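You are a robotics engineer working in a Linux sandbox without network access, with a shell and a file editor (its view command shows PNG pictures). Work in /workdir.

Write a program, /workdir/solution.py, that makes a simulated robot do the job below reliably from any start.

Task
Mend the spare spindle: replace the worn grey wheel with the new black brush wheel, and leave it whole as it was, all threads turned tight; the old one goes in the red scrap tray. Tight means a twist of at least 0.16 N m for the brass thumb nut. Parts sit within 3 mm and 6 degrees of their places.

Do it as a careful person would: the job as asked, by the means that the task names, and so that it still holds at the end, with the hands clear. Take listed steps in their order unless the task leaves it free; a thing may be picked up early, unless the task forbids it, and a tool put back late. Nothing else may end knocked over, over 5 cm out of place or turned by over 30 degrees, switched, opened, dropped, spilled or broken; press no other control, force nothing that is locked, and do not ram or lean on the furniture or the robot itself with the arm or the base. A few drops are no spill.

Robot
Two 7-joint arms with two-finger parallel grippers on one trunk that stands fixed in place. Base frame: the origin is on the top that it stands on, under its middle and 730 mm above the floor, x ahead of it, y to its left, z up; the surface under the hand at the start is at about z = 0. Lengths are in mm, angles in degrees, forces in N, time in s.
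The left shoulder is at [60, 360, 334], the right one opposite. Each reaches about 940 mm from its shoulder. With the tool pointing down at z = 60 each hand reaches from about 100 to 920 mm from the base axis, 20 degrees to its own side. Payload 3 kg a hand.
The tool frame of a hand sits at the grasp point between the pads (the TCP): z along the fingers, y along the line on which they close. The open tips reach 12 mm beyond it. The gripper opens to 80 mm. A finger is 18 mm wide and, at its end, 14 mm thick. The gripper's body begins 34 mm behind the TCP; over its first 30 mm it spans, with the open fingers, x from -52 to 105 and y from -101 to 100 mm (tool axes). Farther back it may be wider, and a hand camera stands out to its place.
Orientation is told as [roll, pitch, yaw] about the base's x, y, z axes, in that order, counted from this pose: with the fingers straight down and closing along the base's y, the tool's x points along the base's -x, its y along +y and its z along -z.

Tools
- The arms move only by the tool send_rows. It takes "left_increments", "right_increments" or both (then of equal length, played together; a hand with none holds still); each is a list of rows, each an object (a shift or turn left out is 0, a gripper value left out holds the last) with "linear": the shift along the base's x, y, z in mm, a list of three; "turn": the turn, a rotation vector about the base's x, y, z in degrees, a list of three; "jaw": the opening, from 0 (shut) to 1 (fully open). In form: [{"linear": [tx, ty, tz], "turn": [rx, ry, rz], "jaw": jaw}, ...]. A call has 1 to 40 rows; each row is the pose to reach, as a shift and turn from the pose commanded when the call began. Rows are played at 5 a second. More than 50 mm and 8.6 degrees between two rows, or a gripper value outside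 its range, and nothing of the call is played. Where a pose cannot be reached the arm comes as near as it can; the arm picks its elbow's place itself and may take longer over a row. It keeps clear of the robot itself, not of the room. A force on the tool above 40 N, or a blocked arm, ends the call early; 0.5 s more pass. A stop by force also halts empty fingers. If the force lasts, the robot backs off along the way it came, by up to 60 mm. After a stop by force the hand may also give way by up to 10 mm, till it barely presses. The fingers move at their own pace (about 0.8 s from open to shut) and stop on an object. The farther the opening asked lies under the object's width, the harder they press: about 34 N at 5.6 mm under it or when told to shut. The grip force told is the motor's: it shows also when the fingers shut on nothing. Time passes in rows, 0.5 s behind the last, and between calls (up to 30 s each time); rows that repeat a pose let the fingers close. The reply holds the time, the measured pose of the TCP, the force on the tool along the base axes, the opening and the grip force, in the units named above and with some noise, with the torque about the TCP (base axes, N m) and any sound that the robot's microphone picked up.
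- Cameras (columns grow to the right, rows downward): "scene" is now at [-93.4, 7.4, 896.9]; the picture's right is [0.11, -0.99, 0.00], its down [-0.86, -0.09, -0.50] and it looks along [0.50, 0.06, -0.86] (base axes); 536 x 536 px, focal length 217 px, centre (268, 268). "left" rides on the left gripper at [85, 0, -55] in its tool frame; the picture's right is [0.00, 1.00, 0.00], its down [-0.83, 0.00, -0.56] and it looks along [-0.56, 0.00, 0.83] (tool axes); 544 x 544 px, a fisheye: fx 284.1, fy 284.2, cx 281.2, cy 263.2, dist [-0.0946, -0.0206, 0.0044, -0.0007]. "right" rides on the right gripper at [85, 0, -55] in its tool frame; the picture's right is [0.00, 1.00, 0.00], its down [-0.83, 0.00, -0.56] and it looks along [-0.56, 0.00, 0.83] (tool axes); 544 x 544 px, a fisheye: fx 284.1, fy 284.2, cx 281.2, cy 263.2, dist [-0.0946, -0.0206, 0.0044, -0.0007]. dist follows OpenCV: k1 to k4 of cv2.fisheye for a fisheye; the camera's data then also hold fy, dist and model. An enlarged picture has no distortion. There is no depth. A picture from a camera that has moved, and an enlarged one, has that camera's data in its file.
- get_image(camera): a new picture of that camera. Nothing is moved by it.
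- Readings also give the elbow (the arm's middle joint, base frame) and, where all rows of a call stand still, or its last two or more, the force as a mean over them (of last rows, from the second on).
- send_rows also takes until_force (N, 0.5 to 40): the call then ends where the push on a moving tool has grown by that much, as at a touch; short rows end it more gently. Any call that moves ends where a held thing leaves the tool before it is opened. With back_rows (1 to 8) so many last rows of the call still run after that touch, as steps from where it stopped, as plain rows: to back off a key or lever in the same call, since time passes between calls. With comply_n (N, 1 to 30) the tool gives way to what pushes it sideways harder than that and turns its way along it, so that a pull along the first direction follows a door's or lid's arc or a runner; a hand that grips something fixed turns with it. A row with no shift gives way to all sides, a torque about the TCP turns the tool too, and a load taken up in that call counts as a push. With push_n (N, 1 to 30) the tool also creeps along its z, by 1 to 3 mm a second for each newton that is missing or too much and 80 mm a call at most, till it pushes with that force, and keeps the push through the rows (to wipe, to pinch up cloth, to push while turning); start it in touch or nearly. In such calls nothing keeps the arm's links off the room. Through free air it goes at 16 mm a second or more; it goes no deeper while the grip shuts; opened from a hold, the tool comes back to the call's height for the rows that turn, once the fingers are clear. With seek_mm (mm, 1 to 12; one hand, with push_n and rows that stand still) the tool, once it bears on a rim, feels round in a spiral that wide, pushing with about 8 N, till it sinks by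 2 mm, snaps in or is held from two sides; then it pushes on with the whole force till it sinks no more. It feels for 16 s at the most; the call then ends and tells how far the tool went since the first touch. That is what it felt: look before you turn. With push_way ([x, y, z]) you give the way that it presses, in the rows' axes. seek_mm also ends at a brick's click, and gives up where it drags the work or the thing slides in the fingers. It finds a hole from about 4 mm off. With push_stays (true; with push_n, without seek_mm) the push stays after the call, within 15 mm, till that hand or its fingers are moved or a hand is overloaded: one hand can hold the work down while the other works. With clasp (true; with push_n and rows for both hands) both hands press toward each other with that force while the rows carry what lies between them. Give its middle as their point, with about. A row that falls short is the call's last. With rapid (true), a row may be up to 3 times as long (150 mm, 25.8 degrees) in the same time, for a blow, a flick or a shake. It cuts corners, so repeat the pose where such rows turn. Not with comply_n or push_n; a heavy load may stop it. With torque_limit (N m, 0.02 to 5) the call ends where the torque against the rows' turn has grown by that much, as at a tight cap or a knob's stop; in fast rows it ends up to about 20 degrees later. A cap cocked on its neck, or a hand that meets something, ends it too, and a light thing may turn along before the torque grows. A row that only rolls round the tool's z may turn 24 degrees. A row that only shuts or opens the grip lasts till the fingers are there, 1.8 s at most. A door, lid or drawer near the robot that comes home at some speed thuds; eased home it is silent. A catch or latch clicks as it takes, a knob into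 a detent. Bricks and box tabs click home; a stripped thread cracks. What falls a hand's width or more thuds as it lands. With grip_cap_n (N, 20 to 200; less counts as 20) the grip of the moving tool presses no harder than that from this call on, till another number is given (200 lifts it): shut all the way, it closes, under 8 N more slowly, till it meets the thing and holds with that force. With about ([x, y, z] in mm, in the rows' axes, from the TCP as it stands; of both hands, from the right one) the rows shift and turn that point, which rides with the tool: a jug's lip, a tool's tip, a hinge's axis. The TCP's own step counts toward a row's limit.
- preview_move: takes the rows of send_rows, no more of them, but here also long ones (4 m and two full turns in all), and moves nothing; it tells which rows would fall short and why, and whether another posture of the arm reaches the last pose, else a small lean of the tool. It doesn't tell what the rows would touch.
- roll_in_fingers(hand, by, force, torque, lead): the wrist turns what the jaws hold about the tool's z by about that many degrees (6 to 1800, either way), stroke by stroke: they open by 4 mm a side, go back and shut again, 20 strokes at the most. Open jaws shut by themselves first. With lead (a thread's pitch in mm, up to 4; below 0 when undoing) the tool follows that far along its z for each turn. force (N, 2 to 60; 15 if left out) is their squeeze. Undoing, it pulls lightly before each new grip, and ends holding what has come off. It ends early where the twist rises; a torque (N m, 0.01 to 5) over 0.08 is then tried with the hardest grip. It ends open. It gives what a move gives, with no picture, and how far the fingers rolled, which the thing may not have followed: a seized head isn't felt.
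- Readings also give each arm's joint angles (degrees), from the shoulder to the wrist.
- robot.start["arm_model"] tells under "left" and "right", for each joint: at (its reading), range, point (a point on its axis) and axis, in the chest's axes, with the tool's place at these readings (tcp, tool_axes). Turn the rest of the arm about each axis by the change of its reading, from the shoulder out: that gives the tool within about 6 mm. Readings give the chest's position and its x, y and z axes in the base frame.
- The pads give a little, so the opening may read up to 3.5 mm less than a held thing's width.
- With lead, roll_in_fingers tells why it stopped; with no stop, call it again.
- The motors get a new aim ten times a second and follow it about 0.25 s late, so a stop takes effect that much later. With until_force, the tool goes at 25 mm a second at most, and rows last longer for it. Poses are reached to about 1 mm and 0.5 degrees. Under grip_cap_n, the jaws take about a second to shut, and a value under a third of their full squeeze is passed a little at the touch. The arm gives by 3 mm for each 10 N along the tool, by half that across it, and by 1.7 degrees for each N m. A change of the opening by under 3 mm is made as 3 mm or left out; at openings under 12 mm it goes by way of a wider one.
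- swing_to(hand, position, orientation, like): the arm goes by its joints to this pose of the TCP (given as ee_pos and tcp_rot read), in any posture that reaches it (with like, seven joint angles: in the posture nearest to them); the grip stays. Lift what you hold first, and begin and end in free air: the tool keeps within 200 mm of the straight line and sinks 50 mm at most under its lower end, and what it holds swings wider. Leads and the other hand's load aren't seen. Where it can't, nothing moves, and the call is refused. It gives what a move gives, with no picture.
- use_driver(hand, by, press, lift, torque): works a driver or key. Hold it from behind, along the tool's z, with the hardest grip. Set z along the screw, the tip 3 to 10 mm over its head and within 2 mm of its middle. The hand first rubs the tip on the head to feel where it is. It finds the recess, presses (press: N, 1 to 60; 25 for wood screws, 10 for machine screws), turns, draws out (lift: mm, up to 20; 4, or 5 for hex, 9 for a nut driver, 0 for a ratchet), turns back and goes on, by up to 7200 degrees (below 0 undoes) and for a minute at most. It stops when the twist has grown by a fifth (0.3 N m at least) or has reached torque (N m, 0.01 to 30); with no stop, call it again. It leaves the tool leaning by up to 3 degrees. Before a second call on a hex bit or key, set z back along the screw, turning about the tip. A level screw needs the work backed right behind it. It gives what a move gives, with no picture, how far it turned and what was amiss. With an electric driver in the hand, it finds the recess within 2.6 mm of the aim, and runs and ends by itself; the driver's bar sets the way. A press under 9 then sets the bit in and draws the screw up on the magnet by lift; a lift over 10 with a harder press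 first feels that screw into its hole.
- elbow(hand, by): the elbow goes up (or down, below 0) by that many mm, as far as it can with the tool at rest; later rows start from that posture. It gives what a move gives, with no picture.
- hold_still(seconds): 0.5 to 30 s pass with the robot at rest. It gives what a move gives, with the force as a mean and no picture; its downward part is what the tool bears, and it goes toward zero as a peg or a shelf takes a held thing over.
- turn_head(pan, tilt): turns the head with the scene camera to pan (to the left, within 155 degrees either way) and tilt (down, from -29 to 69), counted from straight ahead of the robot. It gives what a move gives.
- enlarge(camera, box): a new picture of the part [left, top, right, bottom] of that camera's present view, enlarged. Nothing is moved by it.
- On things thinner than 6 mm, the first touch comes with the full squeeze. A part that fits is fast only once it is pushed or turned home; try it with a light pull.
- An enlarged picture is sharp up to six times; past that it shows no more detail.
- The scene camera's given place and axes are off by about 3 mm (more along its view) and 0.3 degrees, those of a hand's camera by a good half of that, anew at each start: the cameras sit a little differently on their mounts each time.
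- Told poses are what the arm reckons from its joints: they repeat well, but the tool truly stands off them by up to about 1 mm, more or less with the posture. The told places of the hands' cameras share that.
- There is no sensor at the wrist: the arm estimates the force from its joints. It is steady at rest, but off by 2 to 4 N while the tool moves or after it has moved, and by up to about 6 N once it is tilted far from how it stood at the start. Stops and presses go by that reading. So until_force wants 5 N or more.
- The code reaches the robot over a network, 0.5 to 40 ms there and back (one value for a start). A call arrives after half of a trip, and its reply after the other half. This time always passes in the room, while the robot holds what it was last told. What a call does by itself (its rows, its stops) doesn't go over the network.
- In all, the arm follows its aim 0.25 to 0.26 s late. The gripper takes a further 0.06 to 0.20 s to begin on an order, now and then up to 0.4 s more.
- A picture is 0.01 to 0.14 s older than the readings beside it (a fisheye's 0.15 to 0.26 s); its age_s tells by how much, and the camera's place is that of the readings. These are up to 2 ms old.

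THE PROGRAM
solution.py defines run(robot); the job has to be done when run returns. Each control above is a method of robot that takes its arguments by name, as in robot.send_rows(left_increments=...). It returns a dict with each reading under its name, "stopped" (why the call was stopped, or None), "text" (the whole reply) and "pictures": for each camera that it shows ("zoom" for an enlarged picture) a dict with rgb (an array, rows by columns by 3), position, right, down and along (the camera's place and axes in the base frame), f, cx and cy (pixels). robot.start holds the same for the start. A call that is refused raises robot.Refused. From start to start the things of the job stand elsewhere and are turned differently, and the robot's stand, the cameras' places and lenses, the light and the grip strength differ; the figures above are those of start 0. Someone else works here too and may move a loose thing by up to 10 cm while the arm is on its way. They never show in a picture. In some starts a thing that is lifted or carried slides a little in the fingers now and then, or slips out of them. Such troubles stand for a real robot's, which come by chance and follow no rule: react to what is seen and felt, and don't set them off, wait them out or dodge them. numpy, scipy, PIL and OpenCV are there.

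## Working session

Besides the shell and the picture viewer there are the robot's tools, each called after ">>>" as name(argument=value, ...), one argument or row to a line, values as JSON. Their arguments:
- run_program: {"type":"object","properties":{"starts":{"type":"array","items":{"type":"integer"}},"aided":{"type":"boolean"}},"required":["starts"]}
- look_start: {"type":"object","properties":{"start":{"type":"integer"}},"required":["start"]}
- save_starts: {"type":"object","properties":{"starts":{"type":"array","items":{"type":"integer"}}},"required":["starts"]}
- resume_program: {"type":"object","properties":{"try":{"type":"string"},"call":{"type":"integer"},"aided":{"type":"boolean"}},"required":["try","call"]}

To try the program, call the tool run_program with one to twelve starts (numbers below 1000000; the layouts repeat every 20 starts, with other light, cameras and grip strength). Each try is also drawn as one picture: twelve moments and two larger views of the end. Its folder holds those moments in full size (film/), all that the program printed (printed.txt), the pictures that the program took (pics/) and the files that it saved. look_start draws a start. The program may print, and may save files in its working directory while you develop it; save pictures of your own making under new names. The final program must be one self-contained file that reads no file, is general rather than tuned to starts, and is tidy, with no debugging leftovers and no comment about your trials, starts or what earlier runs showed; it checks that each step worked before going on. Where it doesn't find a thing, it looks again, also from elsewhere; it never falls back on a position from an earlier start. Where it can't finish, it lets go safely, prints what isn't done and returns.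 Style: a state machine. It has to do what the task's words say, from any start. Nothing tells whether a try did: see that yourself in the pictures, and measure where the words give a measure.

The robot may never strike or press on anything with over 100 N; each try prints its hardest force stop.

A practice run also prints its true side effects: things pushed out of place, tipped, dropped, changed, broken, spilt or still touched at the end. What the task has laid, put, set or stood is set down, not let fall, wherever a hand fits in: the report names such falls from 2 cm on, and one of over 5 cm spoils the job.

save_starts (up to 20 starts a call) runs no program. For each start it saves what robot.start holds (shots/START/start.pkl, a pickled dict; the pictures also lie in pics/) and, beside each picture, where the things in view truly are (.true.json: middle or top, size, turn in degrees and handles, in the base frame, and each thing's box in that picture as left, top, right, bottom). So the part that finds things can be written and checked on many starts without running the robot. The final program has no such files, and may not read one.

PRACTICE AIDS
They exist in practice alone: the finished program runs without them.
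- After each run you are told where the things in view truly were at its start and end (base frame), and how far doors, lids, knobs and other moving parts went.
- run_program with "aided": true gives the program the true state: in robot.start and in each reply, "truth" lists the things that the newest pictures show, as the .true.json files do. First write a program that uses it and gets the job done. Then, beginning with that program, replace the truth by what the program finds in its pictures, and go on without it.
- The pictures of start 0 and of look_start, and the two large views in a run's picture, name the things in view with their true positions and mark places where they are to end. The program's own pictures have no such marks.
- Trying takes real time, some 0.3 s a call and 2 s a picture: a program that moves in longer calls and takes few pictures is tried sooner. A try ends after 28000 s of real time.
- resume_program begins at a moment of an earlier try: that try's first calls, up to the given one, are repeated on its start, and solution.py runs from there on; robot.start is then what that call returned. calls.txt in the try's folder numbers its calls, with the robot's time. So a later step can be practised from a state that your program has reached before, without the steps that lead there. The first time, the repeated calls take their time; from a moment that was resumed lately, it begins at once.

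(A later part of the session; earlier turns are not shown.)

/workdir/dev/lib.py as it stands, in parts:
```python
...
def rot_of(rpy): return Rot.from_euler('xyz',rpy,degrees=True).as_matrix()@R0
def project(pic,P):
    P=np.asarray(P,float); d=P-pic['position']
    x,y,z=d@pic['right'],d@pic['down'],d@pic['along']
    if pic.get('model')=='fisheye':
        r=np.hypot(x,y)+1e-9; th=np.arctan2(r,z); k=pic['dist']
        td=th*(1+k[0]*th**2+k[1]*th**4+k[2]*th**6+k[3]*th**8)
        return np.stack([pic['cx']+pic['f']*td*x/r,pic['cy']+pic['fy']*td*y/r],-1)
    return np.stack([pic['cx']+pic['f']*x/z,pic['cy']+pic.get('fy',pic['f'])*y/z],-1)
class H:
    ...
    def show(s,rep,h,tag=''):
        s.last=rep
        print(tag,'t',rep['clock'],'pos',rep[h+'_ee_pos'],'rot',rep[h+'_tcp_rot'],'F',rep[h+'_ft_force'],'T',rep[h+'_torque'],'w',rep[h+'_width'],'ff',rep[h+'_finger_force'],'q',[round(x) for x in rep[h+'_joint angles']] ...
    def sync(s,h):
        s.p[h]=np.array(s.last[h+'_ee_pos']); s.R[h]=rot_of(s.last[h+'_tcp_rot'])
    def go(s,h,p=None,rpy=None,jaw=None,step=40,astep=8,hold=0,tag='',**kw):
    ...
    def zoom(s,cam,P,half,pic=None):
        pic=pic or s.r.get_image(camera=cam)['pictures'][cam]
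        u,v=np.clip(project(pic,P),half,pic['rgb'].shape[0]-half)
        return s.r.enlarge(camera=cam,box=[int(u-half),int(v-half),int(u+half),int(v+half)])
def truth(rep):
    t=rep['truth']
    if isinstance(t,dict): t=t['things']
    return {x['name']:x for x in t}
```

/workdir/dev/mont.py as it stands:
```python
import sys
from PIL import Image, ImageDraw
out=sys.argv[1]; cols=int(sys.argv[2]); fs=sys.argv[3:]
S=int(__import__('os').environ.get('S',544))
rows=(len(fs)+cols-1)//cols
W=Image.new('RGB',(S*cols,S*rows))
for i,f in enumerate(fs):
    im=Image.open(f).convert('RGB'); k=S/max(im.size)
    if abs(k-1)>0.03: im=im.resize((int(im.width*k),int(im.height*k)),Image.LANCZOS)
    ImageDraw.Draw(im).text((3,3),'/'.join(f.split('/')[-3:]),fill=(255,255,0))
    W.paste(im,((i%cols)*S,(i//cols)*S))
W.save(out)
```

```bash
cd /workdir; cat >> dev/lib.py <<'EOF'
def tr(rep,name):
    t=truth(rep).get(name); print('      ',name,t and (t['centre'],t['yaw'],t['tilt'],t['foot_top_z']), [l for l in rep['text'].split('\n') if not l.startswith(('left_','right_','chest','head','clock','left joints','right joints','stopped'))])
def spin(h,hand,deg,dz=0,jaw=None,pre=0,post=0,astep=23,tag='',**kw):
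    n=int(np.ceil(abs(deg)/astep)); rows=[{'linear':[0,0,0]} for _ in range(pre)]
    rows+=[{'linear':[0,0,dz*i/n],'turn':[0,0,deg*i/n]} for i in list(range(1,n+1))+[n]*post]
    if jaw is not None:
        for r in rows: r['jaw']=jaw
    rep=h.r.send_rows(**{hand+'_increments':rows},**kw); h.show(rep,hand,tag)
    if rep['stopped']: h.sync(hand)
    else: h.p[hand]=h.p[hand]+[0,0,dz]; h.R[hand]=Rot.from_rotvec([0,0,deg],degrees=True).as_matrix()@h.R[hand]
    return rep
EOF
cat > dev/e5.py <<'EOF'
def run(robot):
    h=H(robot); N='brass thumb nut'
    h.go('left',[235,-45,300],[0,0,-90],jaw=0.62)
    h.go('left',[235,-45,170],hold=1)
    spin(h,'left',-150)
    for i in range(12):
        tr(spin(h,'left',270,dz=1.125+0.7,jaw=0,pre=3,tag='undo'),N)
        p=h.p['left'].copy()
        r=h.go('left',p+[0,0,4],step=1,until_force=6,tag='pull'); tr(r,N)
        if not r['stopped']: break
        h.go('left',p-[0,0,0.7],jaw=0.62,hold=1)
        spin(h,'left',-270)
    h.go('left',[235,-45,220],hold=2)
    spin(h,'left',-120)
    h.zoom('left',[235,-45,190],100)
    h.go('left',[235,120,220],[0,0,-90])
    h.go('left',[190,120,40])
    h.go('left',[190,120,5],step=5,until_force=6)
    h.go('left',jaw=0.7,hold=2)
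    h.go('left',[190,120,60]); h.zoom('left',[190,120,17],70)
    h.go('left',[235,100,230])
    h.go('left',[235,-45,220],jaw=0.9); h.zoom('left',[235,-45,160],70)
    h.go('left',[235,-45,157],hold=2); h.zoom('left',[235,-45,155],100)
    h.go('left',jaw=0,hold=4)
    h.go('left',[235,-45,200],step=10,hold=2); h.zoom('left',[235,-45,190],100)
    h.go('left',[260,120,220])
    h.go('left',[260,120,30])
    h.go('left',[260,120,5],step=5,until_force=6)
    h.go('left',jaw=0.9,hold=2)
    h.go('left',[260,120,60]); h.zoom('left',[260,120,9],70)
    h.go('left',[235,100,230])
    h.go('left',[235,-45,220],jaw=0.8); h.zoom('left',[235,-45,150],70)
    h.go('left',[235,-45,146],hold=2); h.zoom('left',[235,-45,146],100)
    h.go('left',jaw=0,hold=4)
    h.go('left',[235,-45,220],step=10,hold=2); h.zoom('left',[235,-45,210],120)
    h.go('left',[350,130,220])
    h.go('left',[350,130,50])
    h.go('left',[350,130,15],step=5,until_force=6)
    h.go('left',jaw=0.9,hold=2)
    h.go('left',[350,130,90]); h.zoom('left',[350,130,30],90)
    h.go('left',[235,100,230])
    h.go('left',[235,-45,220],jaw=0.8); h.zoom('left',[235,-45,140],70)
    h.go('left',[235,5,190],jaw=1); tr(h.zoom('left',[235,-45,140],70),'red spacer')
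    h.go('left',[235,-45,220],jaw=0,hold=3)
    h.go('left',[235,-45,170],step=5,until_force=6,tag='tip on shaft')
    h.go('left',[235,-45,200],jaw=0.8,hold=2)
    h.go('left',[235,-45,115],step=5,until_force=6,tag='palm on shaft')
    h.zoom('left',[235,-45,130],100)
    h.go('left',[235,-45,220],jaw=1)
    # pictures of the gripper from the side
    h.go('left',[330,50,330],[0,0,0])
    h.zoom('scene',[330,50,370],55)
    h.go('left',[330,50,330],[0,0,-90])
    h.go('left',[330,50,330],[0,-50,-90])
    h.zoom('scene',[330,50,370],55)
    h.go('left',[330,50,330],[0,0,-90])
    h.go('left',[330,50,330],[-50,0,-90])
    h.zoom('scene',[330,50,370],55)
    h.go('left',[330,50,330],[0,0,-90])
    h.go('left',[330,50,330],[50,0,-90])
    h.zoom('scene',[330,50,370],55)
    h.go('left',[330,50,330],[0,0,-90])
EOF
cat dev/lib.py dev/e5.py > solution.py
```

```text
(no output)
```

>>> run_program(
  starts=[2],
  aided=true,
)

```text
start 2: the program ran to its end; ended at 155 s after 110 calls; force stops 4, the hardest at 40 N; side effects: none; picture: runs/008_start2/film.png
truly, at the start (base frame, mm): black brush wheel middle [266.0, -331.0, 15.0], turned -44.0 degrees; brown brush wheel middle [235.0, -45.0, 85.0], turned -90.0 degrees; calico mop middle [235.0, -45.0, 131.0], turned -90.0 degrees; clamp flange middle [235.0, -45.0, 151.0], turned -90.0 degrees; brass thumb nut middle [235.0, -45.0, 164.0], turned -90.0 degrees; worn grey wheel middle [235.0, -45.0, 55.0], turned -90.0 degrees; spindle scrap top [325.0, 285.0, 4.0], turned -90.0 degrees; leaflet middle [554.0, -1.0, 133.0], turned -98.0 degrees
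truly, at the end (base frame, mm): black brush wheel middle [266.0, -331.0, 15.0], turned -44.0 degrees; brown brush wheel middle [235.0, -45.0, 85.0], turned -90.0 degrees; red spacer middle [235.0, -44.0, 108.0], turned -90.0 degrees; calico mop middle [350.0, 130.0, 15.0], turned -90.0 degrees; clamp flange middle [259.0, 119.0, 5.0], turned -90.0 degrees; brass thumb nut middle [189.0, 121.0, 9.0], turned 152.0 degrees; worn grey wheel middle [235.0, -45.0, 55.0], turned -90.0 degrees; spindle scrap top [325.0, 285.0, 4.0], turned -90.0 degrees; leaflet middle [554.0, -1.0, 133.0], turned -98.0 degrees; red scrap tray middle [325.0, 285.0, 15.0], turned -90.0 degrees
4] stop None
 t 126.7 pos [235.4, 4.4, 190.0] rot [0.1, 0.4, -89.8] F [-0.4, 2.4, 0.9] T [-0.24, -0.04, -0.02] w 79.9 ff 0.1 q [-6, -35, 74, 152, 46, 49, -59] stop None
       red spacer ([235.0, -44.0, 108.0], -90.0, 0, [100.0, 116.0]) ['3.14 times; it has an f, cx and cy of its own']
 t 128.3 pos [235.4, -45.7, 219.8] rot [0.2, 0.2, -89.8] F [-0.4, 1.3, 0.6] T [-0.2, -0.01, -0.03] w 0.0 ff 27.2 q [-10, -34, 77, 144, 42, 54, -54] stop None
tip on shaft t 130.8 pos [235.0, -45.6, 178.0] rot [0.2, 0.2, -89.8] F [-1.5, 1.6, 0.5] T [-0.23, -0.15, 0.06] w 0.0 ff 0.2 q [-18, -31, 87, 145, 45, 46, -55] stop stopped in row 10 (left hand): the force on the tool passed its limit 
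 t 131.9 pos [235.2, -45.5, 200.5] rot [0.2, 0.2, -89.8] F [-1.3, 2.6, -0.2] T [-0.17, -0.23, -0.01] w 64.6 ff 0.0 q [-13, -32, 82, 144, 43, 50, -54] stop None
palm on shaft t 135.4 pos [235.4, -44.8, 132.0] rot [0.3, 0.2, -89.8] F [-0.9, 0.9, 1.7] T [-0.13, -0.07, -0.03] w 64.6 ff 0.0 q [-29, -29, 102, 145, 49, 39, -57] stop stopped in row 16 (left hand): the force on the tool passed its limit 
 t 136.6 pos [235.4, -44.7, 219.8] rot [0.3, 0.1, -89.7] F [-2.0, 2.2, 0.4] T [-0.23, -0.25, -0.07] w 79.9 ff 0.0 q [-10, -33, 77, 144, 41, 53, -53] stop None
 t 139.5 pos [329.7, 50.0, 329.3] rot [-0.1, 0.1, 0.4] F [-1.2, -0.5, 1.0] T [0.05, -0.05, -0.17] w 79.9 ff 0.2 q [-22, -53, 60, 140, 45, 78, 13] stop None
 t 142.5 pos [330.1, 50.2, 329.2] rot [-0.2, 0.1, -89.9] F [-0.5, 1.7, 0.7] T [-0.19, -0.04, -0.03] w 79.9 ff 0.1 q [-6, -37, 50, 142, 30, 68, -66] stop None
 t 144.6 pos [330.1, 50.0, 329.4] rot [0.3, -49.9, -90.2] F [-1.5, -0.1, -1.7] T [-0.12, 0.02, 0.04] w 79.9 ff 0.0 q [13, -38, 25, 160, 80, 53, -106] stop None
 t 146.6 pos [330.1, 51.0, 329.8] rot [-0.2, 0.4, -90.0] F [-1.7, 1.2, 0.8] T [-0.19, -0.08, -0.08] w 79.9 ff 0.1 q [-5, -36, 49, 142, 29, 67, -65] stop None
 t 148.5 pos [330.4, 50.3, 330.1] rot [-49.9, 0.4, -90.1] F [-0.2, 0.7, 3.7] T [-0.11, -0.12, -0.2] w 79.9 ff 0.0 q [-11, 2, 46, 119, 25, 102, -58] stop None
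 t 150.7 pos [330.3, 50.4, 329.8] rot [-0.2, 0.3, -90.0] F [-2.0, 0.4, 2.8] T [-0.01, -0.17, -0.13] w 79.9 ff 0.1 q [-6, -37, 49, 142, 29, 68, -65] stop None
 t 152.9 pos [329.9, 49.9, 329.8] rot [50.0, 0.1, -89.8] F [-1.0, 0.1, -1.0] T [0.19, -0.08, 0.15] w 79.9 ff 0.1 q [0, -65, 69, 163, 33, 26, -52] stop None
 t 154.8 pos [330.0, 50.4, 330.3] rot [-0.2, 0.3, -90.1] F [-0.3, -0.8, -0.3] T [0.06, 0.08, -0.11] w 79.9 ff 0.1 q [-5, -37, 49, 142, 29, 68, -65] stop None
```

```bash
cd /workdir; cat runs/008*/printed.txt | cut -c1-230 | sed -e 's/brass thumb nut//'
```

```text
 t 2.9 pos [234.5, -45.1, 299.3] rot [0.1, 0.0, -90.1] F [0.0, 0.5, -0.8] T [-0.09, 0.04, 0.05] w 49.9 ff 0.0 q [45, -17, 21, 141, 7, 55, -29] stop None
 t 4.5 pos [234.5, -44.7, 170.1] rot [-0.1, -0.1, -89.8] F [-1.4, 0.9, 0.0] T [-0.04, -0.04, 0.01] w 49.9 ff 0.0 q [43, -2, 24, 148, 2, 33, -24] stop None
 t 6.4 pos [234.3, -45.3, 169.5] rot [0.0, -0.1, 119.3] F [-0.4, -0.7, 0.9] T [0.09, -0.05, -0.03] w 49.9 ff 0.0 q [46, -2, 21, 148, 1, 33, -175] stop None
undo t 10.2 pos [235.3, -45.1, 171.0] rot [0.0, 0.0, 30.1] F [-0.2, 0.1, 0.0] T [-0.04, 0.05, -0.06] w 35.5 ff 34.9 q [37, -2, 30, 148, 2, 34, 95] stop None
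        ([235.0, -45.0, 165.0], 180.0, 0, [157.0, 174.0]) []
pull t 11.4 pos [235.3, -45.1, 171.0] rot [0.0, 0.0, 30.1] F [-0.4, 1.5, 0.1] T [-0.04, 0.01, -0.01] w 35.5 ff 35.1 q [37, -2, 30, 148, 2, 34, 95] stop stopped in row 4 (left hand): the force on the tool changed by as much
        ([235.0, -45.0, 165.0], 180.0, 0, [157.0, 174.0]) []
 t 12.6 pos [234.5, -45.1, 170.9] rot [0.0, 0.0, 30.1] F [-0.5, 1.7, 0.2] T [-0.09, 0.05, -0.03] w 49.4 ff 0.1 q [37, -2, 30, 148, 2, 34, 96] stop None
 t 15.5 pos [234.8, -45.0, 170.5] rot [0.0, 0.1, 119.3] F [-0.3, 1.9, 2.1] T [-0.12, 0.04, -0.09] w 49.4 ff 0.0 q [43, -2, 24, 148, 2, 33, -175] stop None
undo t 19.4 pos [235.4, -45.0, 171.8] rot [0.0, -0.3, 30.3] F [1.3, 0.5, 0.4] T [-0.11, -0.16, -0.03] w 35.5 ff 34.7 q [34, -2, 32, 148, 2, 34, 96] stop None
        ([235.0, -45.0, 167.0], 90.0, 0, [158.0, 175.0]) []
pull t 20.6 pos [235.4, -45.0, 171.7] rot [0.0, -0.2, 30.4] F [-2.0, 0.9, 1.7] T [-0.08, -0.14, -0.03] w 35.5 ff 34.9 q [34, -2, 32, 148, 2, 34, 96] stop stopped in row 4 (left hand): the force on the tool changed by as much
        ([235.0, -45.0, 167.0], 90.0, 0, [158.0, 175.0]) []
 t 21.8 pos [234.1, -45.1, 172.4] rot [0.0, -0.2, 29.9] F [-2.6, -0.1, 0.4] T [-0.01, -0.16, -0.05] w 49.7 ff 0.0 q [34, -2, 32, 148, 2, 34, 95] stop None
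 t 24.7 pos [233.8, -45.0, 172.1] rot [0.1, 0.0, 119.4] F [-1.9, -0.2, 1.3] T [0.02, -0.19, -0.07] w 49.7 ff 0.2 q [42, -2, 25, 148, 2, 34, -175] stop None
undo t 28.7 pos [235.7, -44.8, 173.5] rot [-0.1, -0.2, 30.4] F [4.5, -0.9, -0.6] T [-0.11, -0.13, 0.0] w 35.5 ff 34.7 q [32, -3, 34, 148, 2, 34, 95] stop None
        ([235.0, -45.0, 168.0], 1.0, 0, [160.0, 177.0]) []
pull t 30.0 pos [235.7, -44.8, 173.5] rot [0.0, -0.2, 30.5] F [1.3, 0.1, -0.2] T [-0.01, -0.11, 0.05] w 35.5 ff 35.2 q [32, -3, 34, 148, 2, 34, 95] stop stopped in row 4 (left hand): the force on the tool changed by as much
        ([235.0, -45.0, 168.0], 1.0, 0, [160.0, 177.0]) []
 t 31.1 pos [233.7, -44.8, 173.4] rot [-0.1, -0.2, 30.1] F [-0.7, 1.1, -0.2] T [-0.22, -0.03, -0.01] w 49.4 ff 0.1 q [33, -3, 35, 148, 2, 34, 95] stop None
 t 34.0 pos [233.6, -45.7, 173.6] rot [0.0, 0.1, 119.5] F [-1.0, 1.2, 1.4] T [-0.15, -0.12, 0.04] w 49.4 ff 0.1 q [41, -2, 26, 148, 2, 34, -175] stop None
undo t 38.0 pos [235.2, -44.9, 174.9] rot [-0.1, -0.2, 30.2] F [6.8, 0.1, 0.0] T [0.04, 0.04, -0.04] w 35.5 ff 34.5 q [31, -3, 36, 148, 3, 34, 95] stop None
        ([235.0, -45.0, 169.0], -89.0, 0, [161.0, 178.0]) []
pull t 39.0 pos [235.2, -44.9, 174.9] rot [-0.1, -0.2, 30.1] F [3.8, 0.2, 0.4] T [0.04, 0.05, 0.02] w 35.5 ff 34.5 q [31, -3, 36, 148, 3, 34, 95] stop stopped in row 3 (left hand): the force on the tool changed by as much
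        ([235.0, -45.0, 169.0], -89.0, 0, [161.0, 178.0]) []
 t 40.6 pos [233.4, -45.1, 174.7] rot [0.0, -0.2, 30.1] F [-0.6, -0.3, 1.1] T [-0.07, -0.03, -0.11] w 49.4 ff 0.1 q [32, -3, 36, 148, 3, 34, 95] stop None
 t 43.5 pos [233.4, -45.1, 174.0] rot [0.1, 0.0, 119.5] F [-1.5, 0.3, 2.1] T [0.04, -0.13, -0.1] w 49.4 ff 0.0 q [41, -3, 26, 148, 2, 34, -175] stop None
undo t 47.5 pos [236.1, -44.7, 175.4] rot [0.0, -0.3, 30.0] F [9.7, 2.7, 0.8] T [-0.05, -0.07, -0.09] w 35.5 ff 35.3 q [30, -3, 36, 148, 3, 34, 95] stop None
        ([235.0, -45.0, 171.0], -179.0, 0, [162.0, 179.0]) []
pull t 48.8 pos [236.2, -44.7, 175.4] rot [0.0, -0.3, 30.0] F [3.3, 0.5, 0.8] T [-0.04, -0.03, -0.04] w 35.5 ff 34.8 q [30, -3, 36, 148, 3, 34, 95] stop stopped in row 3 (left hand): the force on the tool changed by as much
        ([235.0, -45.0, 171.0], -179.0, 0, [162.0, 179.0]) []
 t 49.7 pos [232.0, -45.7, 175.4] rot [0.0, -0.2, 30.0] F [-0.2, 0.3, 1.5] T [-0.04, 0.09, -0.09] w 49.4 ff 0.0 q [31, -3, 37, 148, 3, 34, 95] stop None
 t 52.6 pos [232.3, -45.9, 175.5] rot [0.0, 0.0, 119.6] F [-0.5, 1.2, 1.5] T [-0.01, -0.09, 0.08] w 49.4 ff 0.0 q [41, -3, 26, 148, 2, 34, -175] stop None
undo t 56.5 pos [235.6, -44.8, 176.7] rot [-0.1, -0.2, 30.1] F [11.1, 3.2, 1.3] T [-0.13, -0.13, -0.05] w 35.5 ff 34.7 q [30, -3, 37, 148, 3, 34, 94] stop None
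        ([235.0, -45.0, 172.0], 92.0, 0, [164.0, 181.0]) []
pull t 57.7 pos [235.7, -44.9, 176.7] rot [-0.1, -0.1, 30.1] F [-1.1, 1.1, 1.3] T [-0.17, -0.06, -0.08] w 35.5 ff 34.9 q [30, -3, 37, 148, 3, 34, 94] stop stopped in row 4 (left hand): the force on the tool changed by as much
        ([235.0, -45.0, 172.0], 92.0, 0, [164.0, 181.0]) []
 t 58.9 pos [235.0, -44.8, 176.6] rot [-0.1, -0.1, 30.1] F [-1.4, 1.1, 0.4] T [-0.09, -0.03, -0.09] w 49.4 ff 0.0 q [30, -3, 37, 148, 3, 34, 94] stop None
 t 61.8 pos [235.1, -44.3, 176.8] rot [0.0, 0.0, 119.6] F [-0.8, 1.3, 2.1] T [-0.09, -0.07, -0.06] w 49.4 ff 0.1 q [41, -3, 26, 148, 2, 34, -176] stop None
undo t 66.5 pos [235.5, -44.9, 177.9] rot [-0.2, -0.3, 30.0] F [-0.7, -0.6, -3.3] T [-0.17, -0.09, -0.08] w 35.5 ff 35.4 q [29, -4, 38, 148, 3, 34, 94] stop None
        ([235.0, -45.0, 173.0], 2.0, 0, [165.0, 182.0]) []
pull t 67.7 pos [235.5, -44.9, 177.9] rot [-0.2, -0.3, 30.0] F [-1.6, 0.9, 0.7] T [-0.12, -0.05, -0.1] w 35.5 ff 35.2 q [29, -4, 38, 148, 3, 35, 94] stop stopped in row 4 (left hand): the force on the tool changed by as much
        ([235.0, -45.0, 173.0], 2.0, 0, [165.0, 182.0]) []
 t 69.6 pos [234.3, -45.1, 176.7] rot [-0.2, -0.3, 30.0] F [-0.9, -0.2, 1.5] T [-0.06, -0.08, -0.02] w 49.4 ff 0.2 q [29, -4, 38, 148, 3, 34, 94] stop None
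 t 72.5 pos [234.7, -45.4, 176.8] rot [-0.1, -0.1, 119.7] F [-1.3, 0.2, 2.1] T [0.0, 0.03, 0.0] w 49.4 ff 0.0 q [41, -3, 26, 148, 2, 35, -175] stop None
undo t 76.5 pos [234.8, -45.2, 178.5] rot [-0.2, -0.4, 30.1] F [-0.5, 0.4, 1.3] T [-0.01, -0.16, -0.11] w 35.5 ff 35.2 q [29, -4, 38, 148, 3, 35, 94] stop None
        ([235.0, -45.0, 175.0], -88.0, 0, [166.0, 184.0]) []
pull t 77.8 pos [234.6, -45.1, 182.7] rot [-0.2, -0.3, 29.9] F [-1.0, 0.6, 0.8] T [-0.22, -0.05, -0.11] w 35.5 ff 34.7 q [29, -4, 38, 148, 4, 35, 94] stop None
        ([235.0, -45.0, 179.0], -88.0, 0, [171.0, 188.0]) []
 t 78.9 pos [233.7, -44.5, 219.7] rot [-0.1, -0.3, 29.9] F [0.0, 1.3, -1.2] T [-0.03, 0.1, -0.08] w 35.5 ff 35.5 q [30, -10, 37, 147, 9, 42, 90] stop None
 t 80.6 pos [234.0, -44.8, 219.7] rot [0.1, -0.3, -89.1] F [-1.6, 1.8, 1.7] T [-0.28, -0.15, -0.15] w 35.5 ff 34.8 q [42, -9, 25, 147, 6, 41, -27] stop None
 t 82.2 pos [234.0, 120.2, 218.4] rot [0.1, 0.3, -89.8] F [-0.6, -0.4, 0.3] T [0.07, -0.17, -0.06] w 35.5 ff 34.7 q [43, -37, 14, 171, 11, 46, -44] stop None
 t 84.9 pos [189.4, 119.5, 39.0] rot [0.2, -0.1, -89.7] F [0.2, -1.7, -0.4] T [0.13, 0.07, 0.06] w 35.5 ff 35.3 q [-75, -12, 156, 167, 76, 5, -84] stop None
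 t 86.8 pos [189.2, 120.5, 12.3] rot [0.1, 0.3, -89.8] F [-2.2, 0.6, 4.3] T [-0.11, -0.06, -0.06] w 35.5 ff 34.8 q [-70, -22, 153, 161, 95, 10, -100] stop stopped in row 7 (left hand): the force on the tool passed its limit a
 t 88.3 pos [189.2, 120.5, 12.3] rot [0.0, 0.3, -89.8] F [-1.9, -0.5, 2.0] T [-0.02, -0.17, -0.07] w 55.4 ff 0.0 q [-70, -22, 153, 161, 95, 10, -100] stop None
 t 89.5 pos [190.1, 120.4, 60.0] rot [0.2, 0.4, -89.6] F [-1.3, 1.3, 0.2] T [-0.13, -0.13, -0.11] w 55.4 ff 0.0 q [-47, -6, 124, 173, 48, 6, -61] stop None
 t 92.2 pos [234.4, 99.8, 230.3] rot [0.2, 0.3, -89.8] F [-0.3, -1.2, -0.3] T [0.18, -0.06, -0.08] w 55.4 ff 0.1 q [6, -54, 56, 164, 48, 63, -69] stop None
 t 93.5 pos [234.8, -44.9, 220.2] rot [0.2, 0.6, -89.7] F [-0.2, 1.0, 0.9] T [-0.08, -0.12, -0.05] w 71.5 ff 0.0 q [-12, -39, 79, 143, 47, 57, -57] stop None
 t 94.9 pos [234.9, -44.3, 157.4] rot [0.2, 0.3, -89.7] F [-1.6, 0.5, 1.0] T [-0.02, -0.16, 0.0] w 71.5 ff 0.1 q [-22, -36, 93, 145, 52, 48, -60] stop None
 t 96.8 pos [234.8, -44.3, 157.3] rot [0.1, 0.3, -89.7] F [-1.4, 0.4, 1.1] T [-0.02, -0.14, 0.0] w 47.0 ff 35.2 q [-22, -36, 93, 145, 52, 48, -60] stop None
 t 98.8 pos [235.0, -44.9, 200.3] rot [0.1, 0.3, -89.7] F [-1.3, 0.3, 1.1] T [-0.11, -0.03, 0.01] w 47.0 ff 34.6 q [-15, -37, 82, 144, 48, 53, -57] stop None
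 t 100.3 pos [260.2, 120.5, 219.7] rot [0.1, 0.2, -89.8] F [-1.5, -1.0, 2.0] T [0.11, -0.22, 0.01] w 47.0 ff 34.8 q [2, -50, 55, 165, 47, 60, -74] stop None
 t 102.1 pos [260.3, 120.1, 30.5] rot [0.1, 0.3, -89.7] F [-1.3, 1.0, 1.5] T [0.0, 0.01, -0.03] w 47.0 ff 35.1 q [-56, -28, 127, 160, 83, 22, -98] stop None
 t 103.6 pos [259.6, 120.0, 12.7] rot [0.1, 0.3, -89.8] F [-0.7, 0.5, 0.8] T [-0.08, -0.07, 0.04] w 47.0 ff 34.9 q [-59, -33, 131, 157, 90, 24, -103] stop stopped in row 5 (left hand): the force on the tool passed its limit a
 t 105.1 pos [259.6, 120.0, 12.7] rot [0.1, 0.3, -89.8] F [-0.6, 0.2, 1.0] T [-0.07, -0.05, 0.07] w 72.0 ff 0.0 q [-59, -33, 131, 157, 90, 24, -103] stop None
 t 106.0 pos [259.8, 119.9, 59.2] rot [0.0, 0.3, -89.7] F [-1.1, 0.5, -0.7] T [-0.15, -0.09, 0.08] w 72.0 ff 0.1 q [-46, -21, 114, 164, 69, 20, -88] stop None
 t 107.7 pos [235.4, 99.6, 230.4] rot [0.3, 0.3, -89.6] F [-1.2, -0.2, 0.8] T [0.0, -0.04, -0.08] w 72.0 ff 0.1 q [7, -52, 55, 164, 46, 62, -68] stop None
 t 109.0 pos [234.7, -46.0, 219.5] rot [0.2, 0.7, -89.6] F [-0.2, 0.8, 2.1] T [-0.09, 0.05, -0.11] w 64.1 ff 0.1 q [-12, -38, 79, 143, 45, 56, -56] stop None
 t 110.4 pos [235.1, -45.0, 146.5] rot [0.2, 0.3, -89.6] F [-1.7, 0.6, 3.5] T [-0.19, -0.18, -0.01] w 64.1 ff 0.0 q [-25, -34, 96, 145, 52, 44, -59] stop None
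 t 112.4 pos [235.0, -45.0, 146.6] rot [0.0, 0.1, -89.5] F [-0.3, 0.5, 6.6] T [-0.17, 0.11, -0.06] w 41.3 ff 34.6 q [-25, -34, 96, 145, 52, 44, -59] stop None
 t 114.9 pos [235.0, -44.9, 219.4] rot [0.1, 0.1, -89.5] F [-0.8, -0.4, 0.4] T [-0.03, -0.05, -0.01] w 41.3 ff 34.0 q [-11, -37, 78, 144, 45, 55, -56] stop None
 t 116.7 pos [350.2, 130.8, 219.5] rot [0.2, 0.2, -89.7] F [-1.5, -1.0, 1.1] T [0.09, -0.17, -0.05] w 41.3 ff 35.5 q [-16, -36, 58, 157, 40, 51, -80] stop None
 t 118.4 pos [350.3, 129.7, 49.9] rot [0.1, 0.4, -89.8] F [-1.1, 1.8, 1.4] T [-0.17, -0.01, -0.08] w 41.3 ff 35.1 q [-81, -22, 132, 155, 58, 19, -93] stop None
 t 120.0 pos [349.6, 130.5, 30.4] rot [0.1, 0.4, -89.8] F [0.0, 1.1, 3.1] T [-0.15, 0.15, -0.14] w 41.3 ff 35.2 q [-86, -26, 138, 153, 66, 18, -99] stop stopped in row 6 (left hand): the force on the tool changed by as much
 t 121.6 pos [349.6, 129.2, 30.6] rot [0.1, 0.4, -89.8] F [-1.0, 0.7, 1.1] T [-0.18, -0.05, -0.1] w 72.2 ff 0.2 q [-86, -26, 138, 153, 66, 18, -99] stop None
 t 122.5 pos [350.1, 129.4, 89.5] rot [0.1, 0.4, -89.8] F [-1.8, -0.2, 0.0] T [-0.05, -0.12, -0.04] w 72.2 ff 0.0 q [-64, -13, 111, 159, 37, 20, -78] stop None
 t 124.3 pos [235.1, 99.4, 230.4] rot [0.3, 0.2, -89.8] F [-1.2, 0.5, 0.9] T [0.05, -0.17, -0.15] w 72.2 ff 0.1 q [8, -51, 53, 164, 45, 61, -67] stop None
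 t 125.6 pos [235.0, -46.1, 219.9] rot [0.1, 0.6, -89.8] F [-1.0, 1.3, 0.8] T [-0.09, -0.04, -0.1] w 64.3 ff 0.1 q [-11, -34, 78, 143, 42, 54, -54] stop None
 t 126.7 pos [235.4, 4.4, 190.0] rot [0.1, 0.4, -89.8] F [-0.4, 2.4, 0.9] T [-0.24, -0.04, -0.02] w 79.9 ff 0.1 q [-6, -35, 74, 152, 46, 49, -59] stop None
       red spacer ([235.0, -44.0, 108.0], -90.0, 0, [100.0, 116.0]) ['3.14 times; it has an f, cx and cy of its own']
 t 128.3 pos [235.4, -45.7, 219.8] rot [0.2, 0.2, -89.8] F [-0.4, 1.3, 0.6] T [-0.2, -0.01, -0.03] w 0.0 ff 27.2 q [-10, -34, 77, 144, 42, 54, -54] stop None
tip on shaft t 130.8 pos [235.0, -45.6, 178.0] rot [0.2, 0.2, -89.8] F [-1.5, 1.6, 0.5] T [-0.23, -0.15, 0.06] w 0.0 ff 0.2 q [-18, -31, 87, 145, 45, 46, -55] stop stopped in row 10 (left hand): the force on the tool passed its li
 t 131.9 pos [235.2, -45.5, 200.5] rot [0.2, 0.2, -89.8] F [-1.3, 2.6, -0.2] T [-0.17, -0.23, -0.01] w 64.6 ff 0.0 q [-13, -32, 82, 144, 43, 50, -54] stop None
palm on shaft t 135.4 pos [235.4, -44.8, 132.0] rot [0.3, 0.2, -89.8] F [-0.9, 0.9, 1.7] T [-0.13, -0.07, -0.03] w 64.6 ff 0.0 q [-29, -29, 102, 145, 49, 39, -57] stop stopped in row 16 (left hand): the force on the tool passed it
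 t 136.6 pos [235.4, -44.7, 219.8] rot [0.3, 0.1, -89.7] F [-2.0, 2.2, 0.4] T [-0.23, -0.25, -0.07] w 79.9 ff 0.0 q [-10, -33, 77, 144, 41, 53, -53] stop None
 t 139.5 pos [329.7, 50.0, 329.3] rot [-0.1, 0.1, 0.4] F [-1.2, -0.5, 1.0] T [0.05, -0.05, -0.17] w 79.9 ff 0.2 q [-22, -53, 60, 140, 45, 78, 13] stop None
 t 142.5 pos [330.1, 50.2, 329.2] rot [-0.2, 0.1, -89.9] F [-0.5, 1.7, 0.7] T [-0.19, -0.04, -0.03] w 79.9 ff 0.1 q [-6, -37, 50, 142, 30, 68, -66] stop None
 t 144.6 pos [330.1, 50.0, 329.4] rot [0.3, -49.9, -90.2] F [-1.5, -0.1, -1.7] T [-0.12, 0.02, 0.04] w 79.9 ff 0.0 q [13, -38, 25, 160, 80, 53, -106] stop None
 t 146.6 pos [330.1, 51.0, 329.8] rot [-0.2, 0.4, -90.0] F [-1.7, 1.2, 0.8] T [-0.19, -0.08, -0.08] w 79.9 ff 0.1 q [-5, -36, 49, 142, 29, 67, -65] stop None
 t 148.5 pos [330.4, 50.3, 330.1] rot [-49.9, 0.4, -90.1] F [-0.2, 0.7, 3.7] T [-0.11, -0.12, -0.2] w 79.9 ff 0.0 q [-11, 2, 46, 119, 25, 102, -58] stop None
 t 150.7 pos [330.3, 50.4, 329.8] rot [-0.2, 0.3, -90.0] F [-2.0, 0.4, 2.8] T [-0.01, -0.17, -0.13] w 79.9 ff 0.1 q [-6, -37, 49, 142, 29, 68, -65] stop None
 t 152.9 pos [329.9, 49.9, 329.8] rot [50.0, 0.1, -89.8] F [-1.0, 0.1, -1.0] T [0.19, -0.08, 0.15] w 79.9 ff 0.1 q [0, -65, 69, 163, 33, 26, -52] stop None
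 t 154.8 pos [330.0, 50.4, 330.3] rot [-0.2, 0.3, -90.1] F [-0.3, -0.8, -0.3] T [0.06, 0.08, -0.11] w 79.9 ff 0.1 q [-5, -37, 49, 142, 29, 68, -65] stop None
```

```bash
cd /workdir/runs/008_start2/pics; ls *zoom.png | tr '\n' ' '; python3 /workdir/dev/mont.py /workdir/pics/m.png 4 $(ls *zoom.png | head -12);  python3 /workdir/dev/mont.py /workdir/pics/m2.png 3 $(ls *zoom.png | tail -n +13)
```

```text
049_zoom.png 058_zoom.png 063_zoom.png 066_zoom.png 071_zoom.png 079_zoom.png 083_zoom.png 086_zoom.png 091_zoom.png 099_zoom.png 104_zoom.png 107_zoom.png 114_zoom.png 118_zoom.png 122_zoom.png 126_zoom.png 130_zoom.png 
```

View /workdir/pics/m.png

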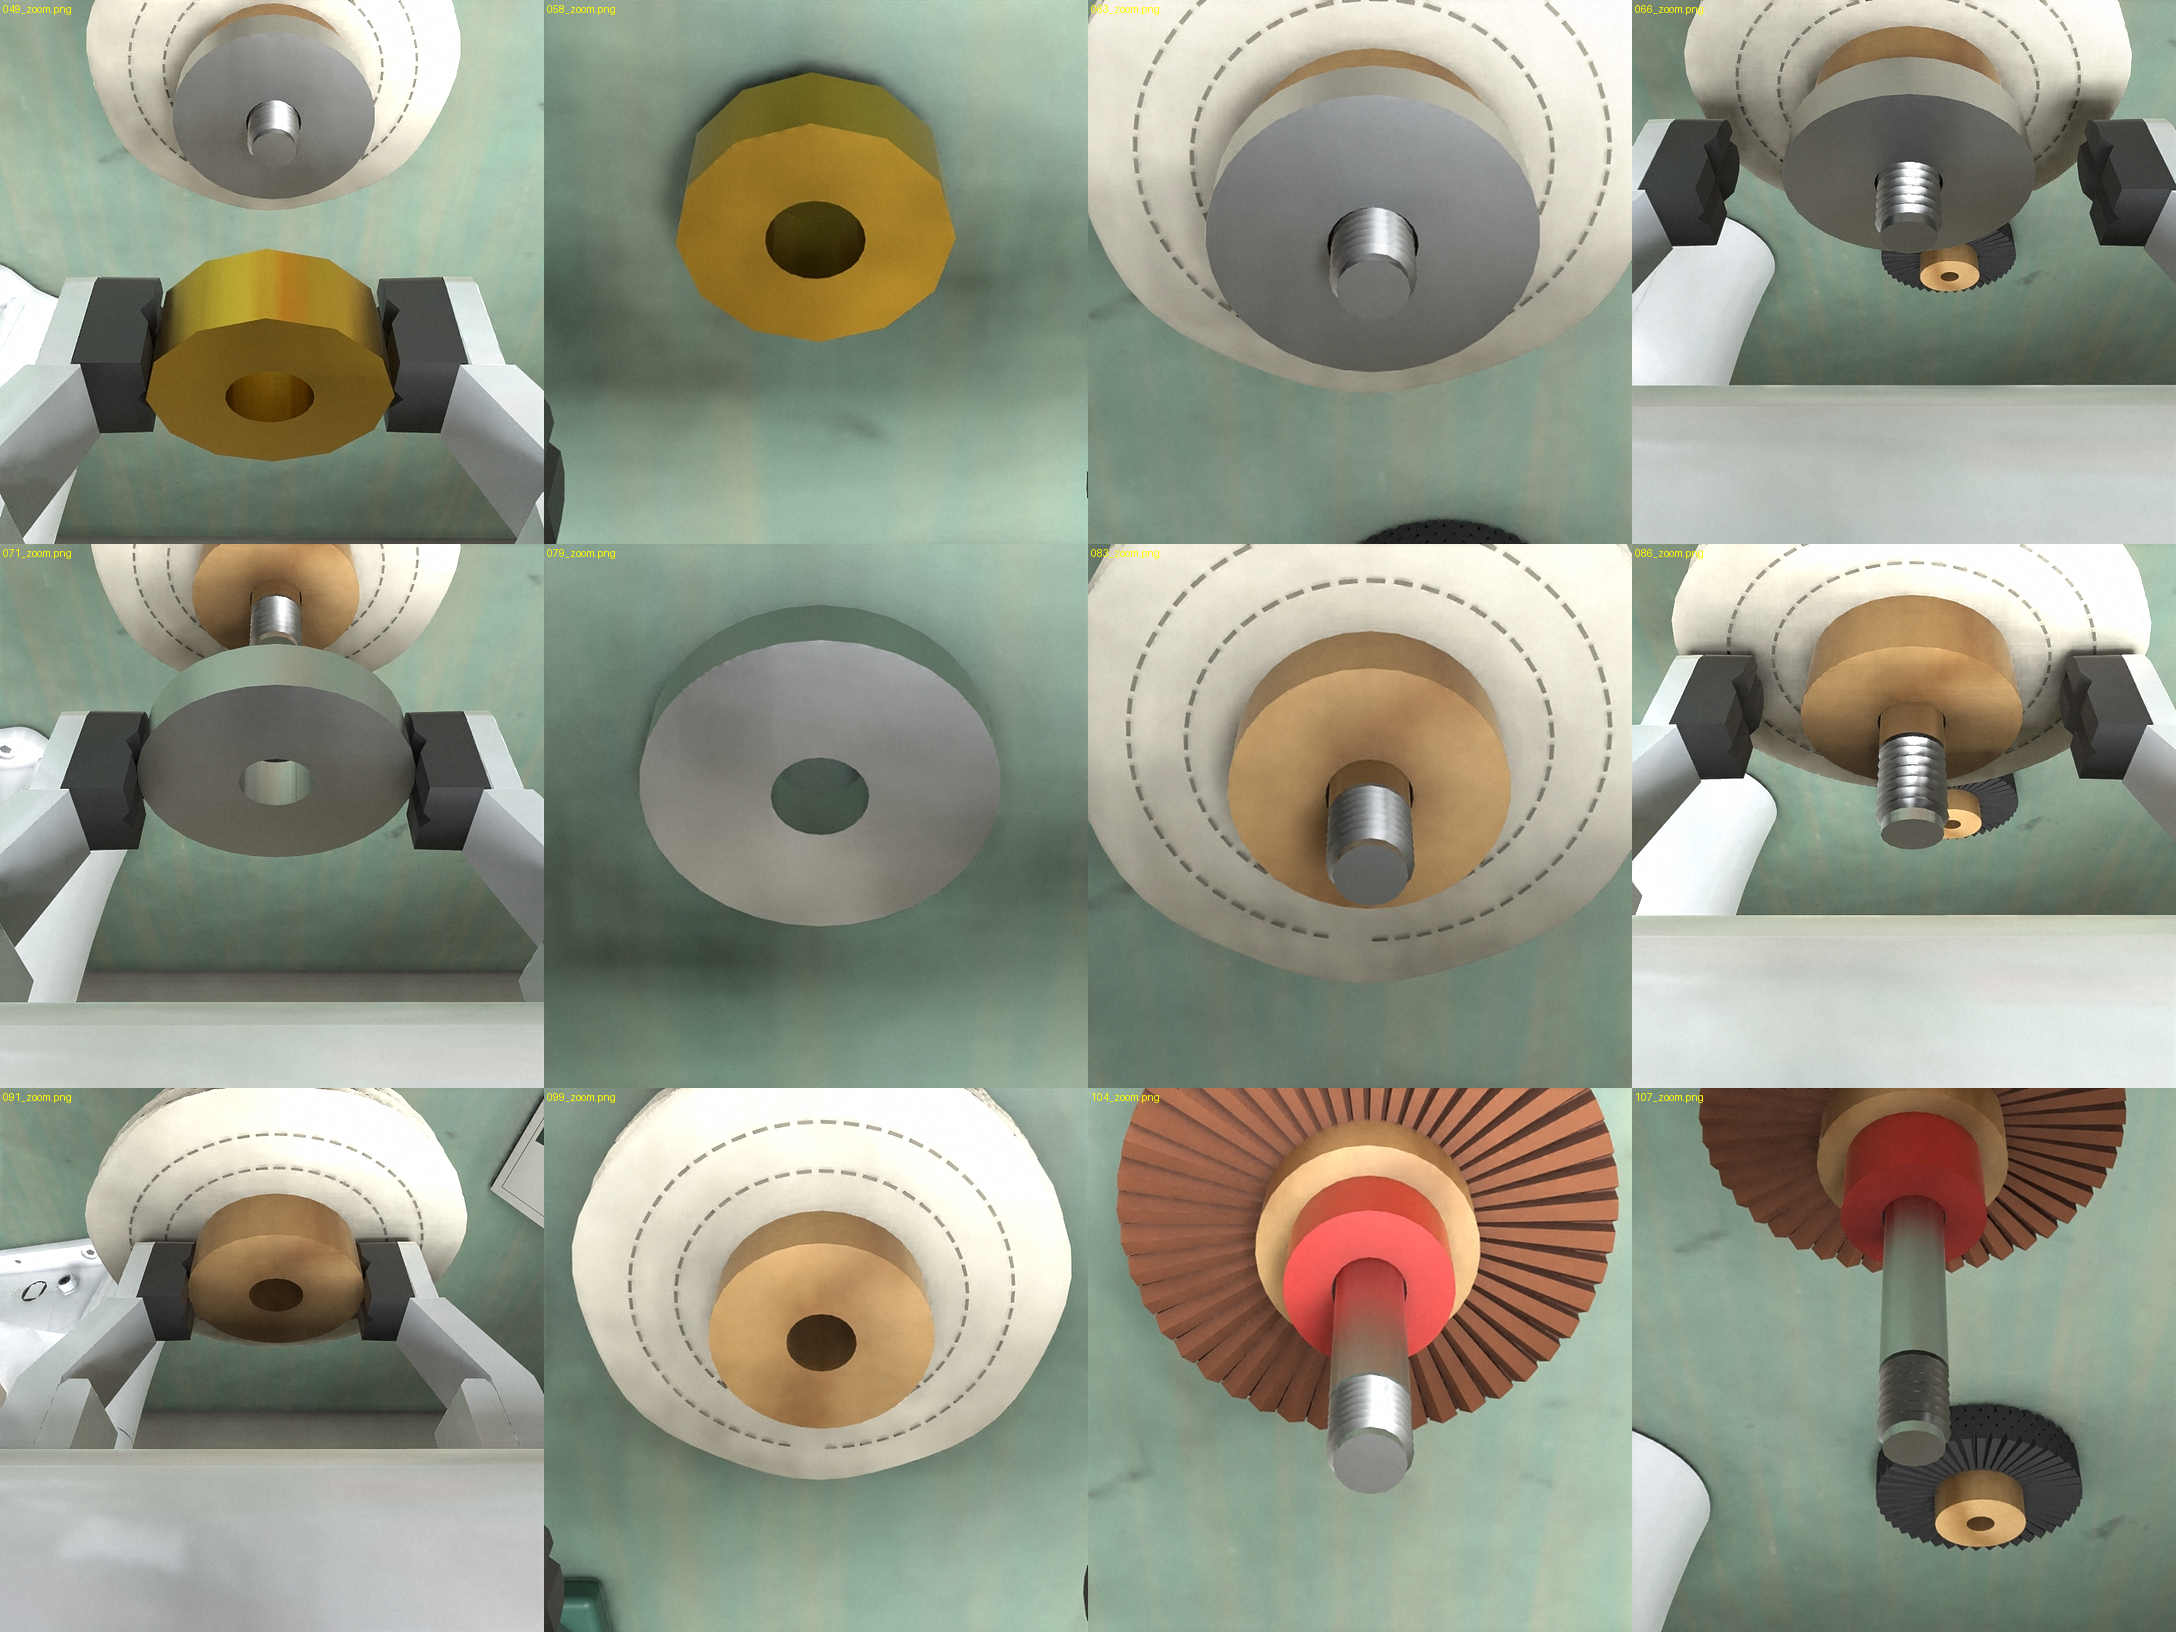

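View /workdir/pics/m2.png

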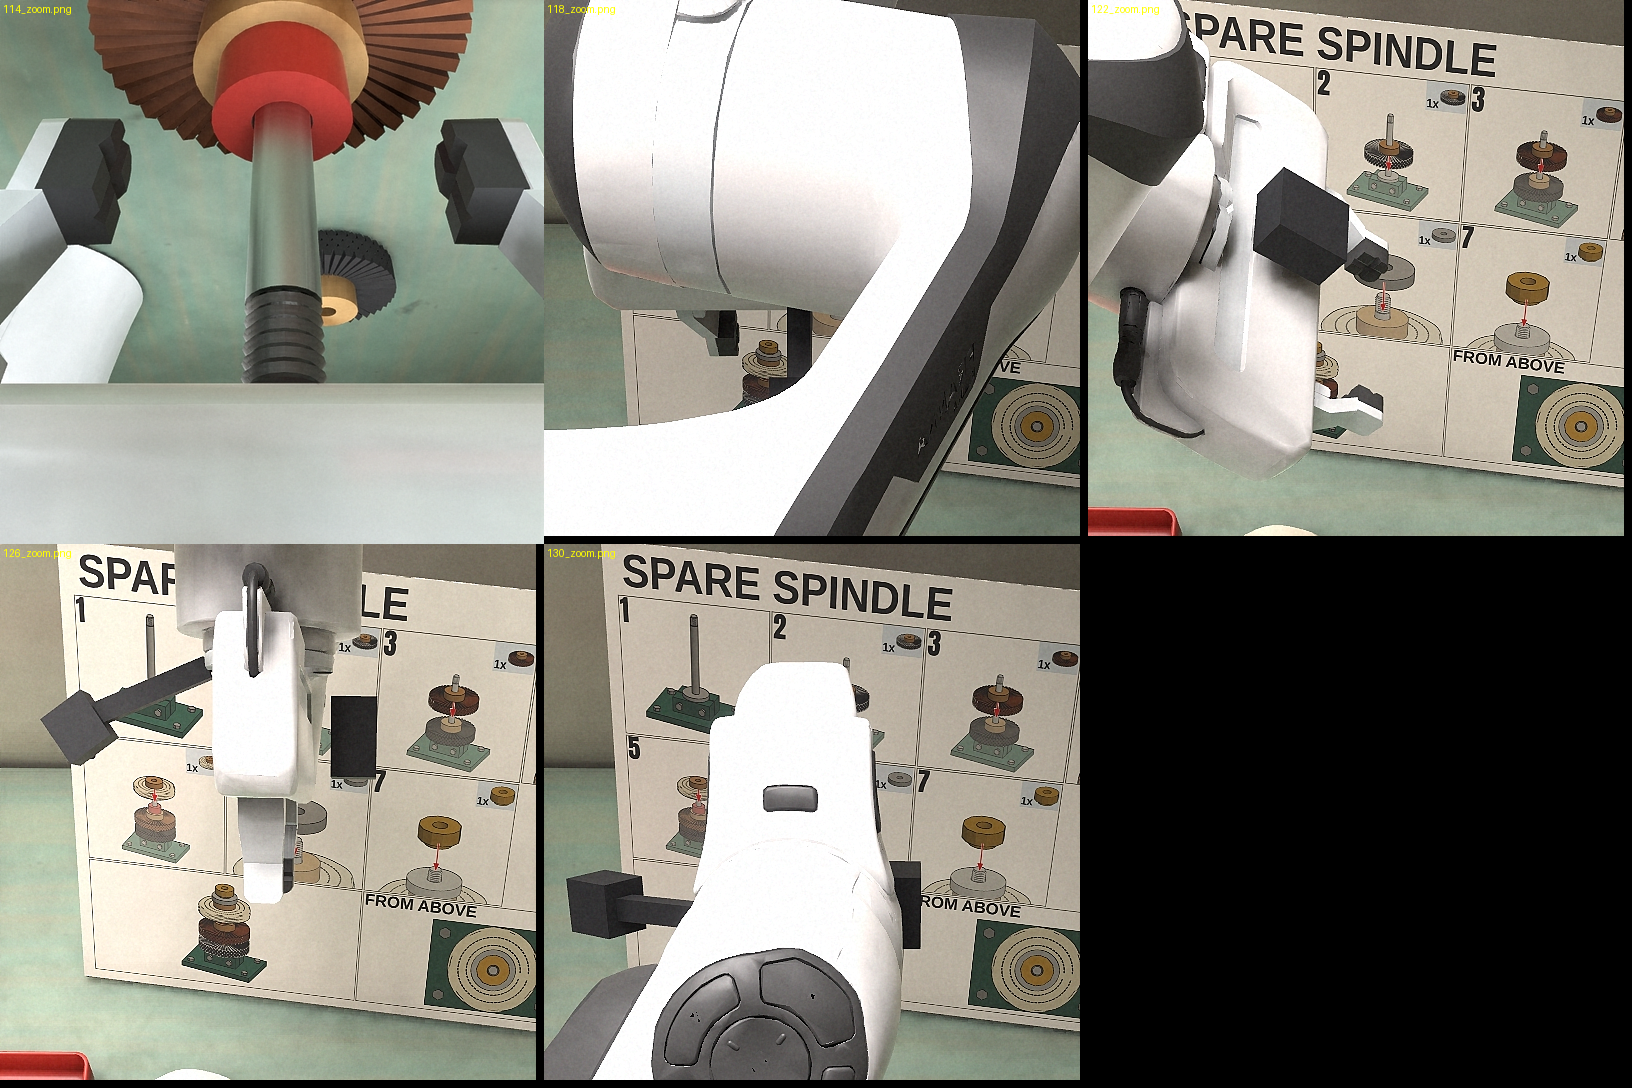

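```bash
cd /workdir; cat > dev/ana.py <<'EOF'
import json,numpy as np,cv2,sys
sys.path.insert(0,'/workdir/dev')
from lib import *
def load(f):
    f=f.replace('.png','')
    p=json.load(open(f+'.json')); p={k:(np.array(v) if isinstance(v,list) else v) for k,v in p.items()}
    p['rgb']=cv2.imread(f+'.png')[...,::-1].copy(); return p
EOF
python3 - <<'EOF'
import sys; sys.path.insert(0,'dev')
from ana import *
p=load('runs/008_start2/pics/126_zoom')
R=rot_of([-49.9,0.4,-90.1]); t=np.array([330.4,50.3,330.1])
# ortho view on the tool plane y=0, 4 px/mm
xs=np.arange(120,-100,-0.25); zs=np.arange(-150,30,0.25)
X,Z=np.meshgrid(xs,zs)
P=t+X[...,None]*R[:,0]+Z[...,None]*R[:,2]
uv=project(p,P).astype(np.float32)
im=cv2.remap(p['rgb'],uv[...,0],uv[...,1],cv2.INTER_CUBIC)
for x in range(120,-100,-20):
    c=int((120-x)*4); cv2.line(im,(c,0),(c,im.shape[0]),(0,255,0),1); cv2.putText(im,str(x),(c+2,12),0,0.4,(255,255,0))
for z in range(-140,30,20):
    r=int((z+150)*4); cv2.line(im,(0,r),(im.shape[1],r),(0,255,0),1); cv2.putText(im,str(z),(2,r-2),0,0.4,(255,255,0))
cv2.imwrite('pics/m.png',im[...,::-1])
print((p['position']-t)@R)
EOF
```

```text
[ -46.66760262 -706.14820691  -26.84501328]
```

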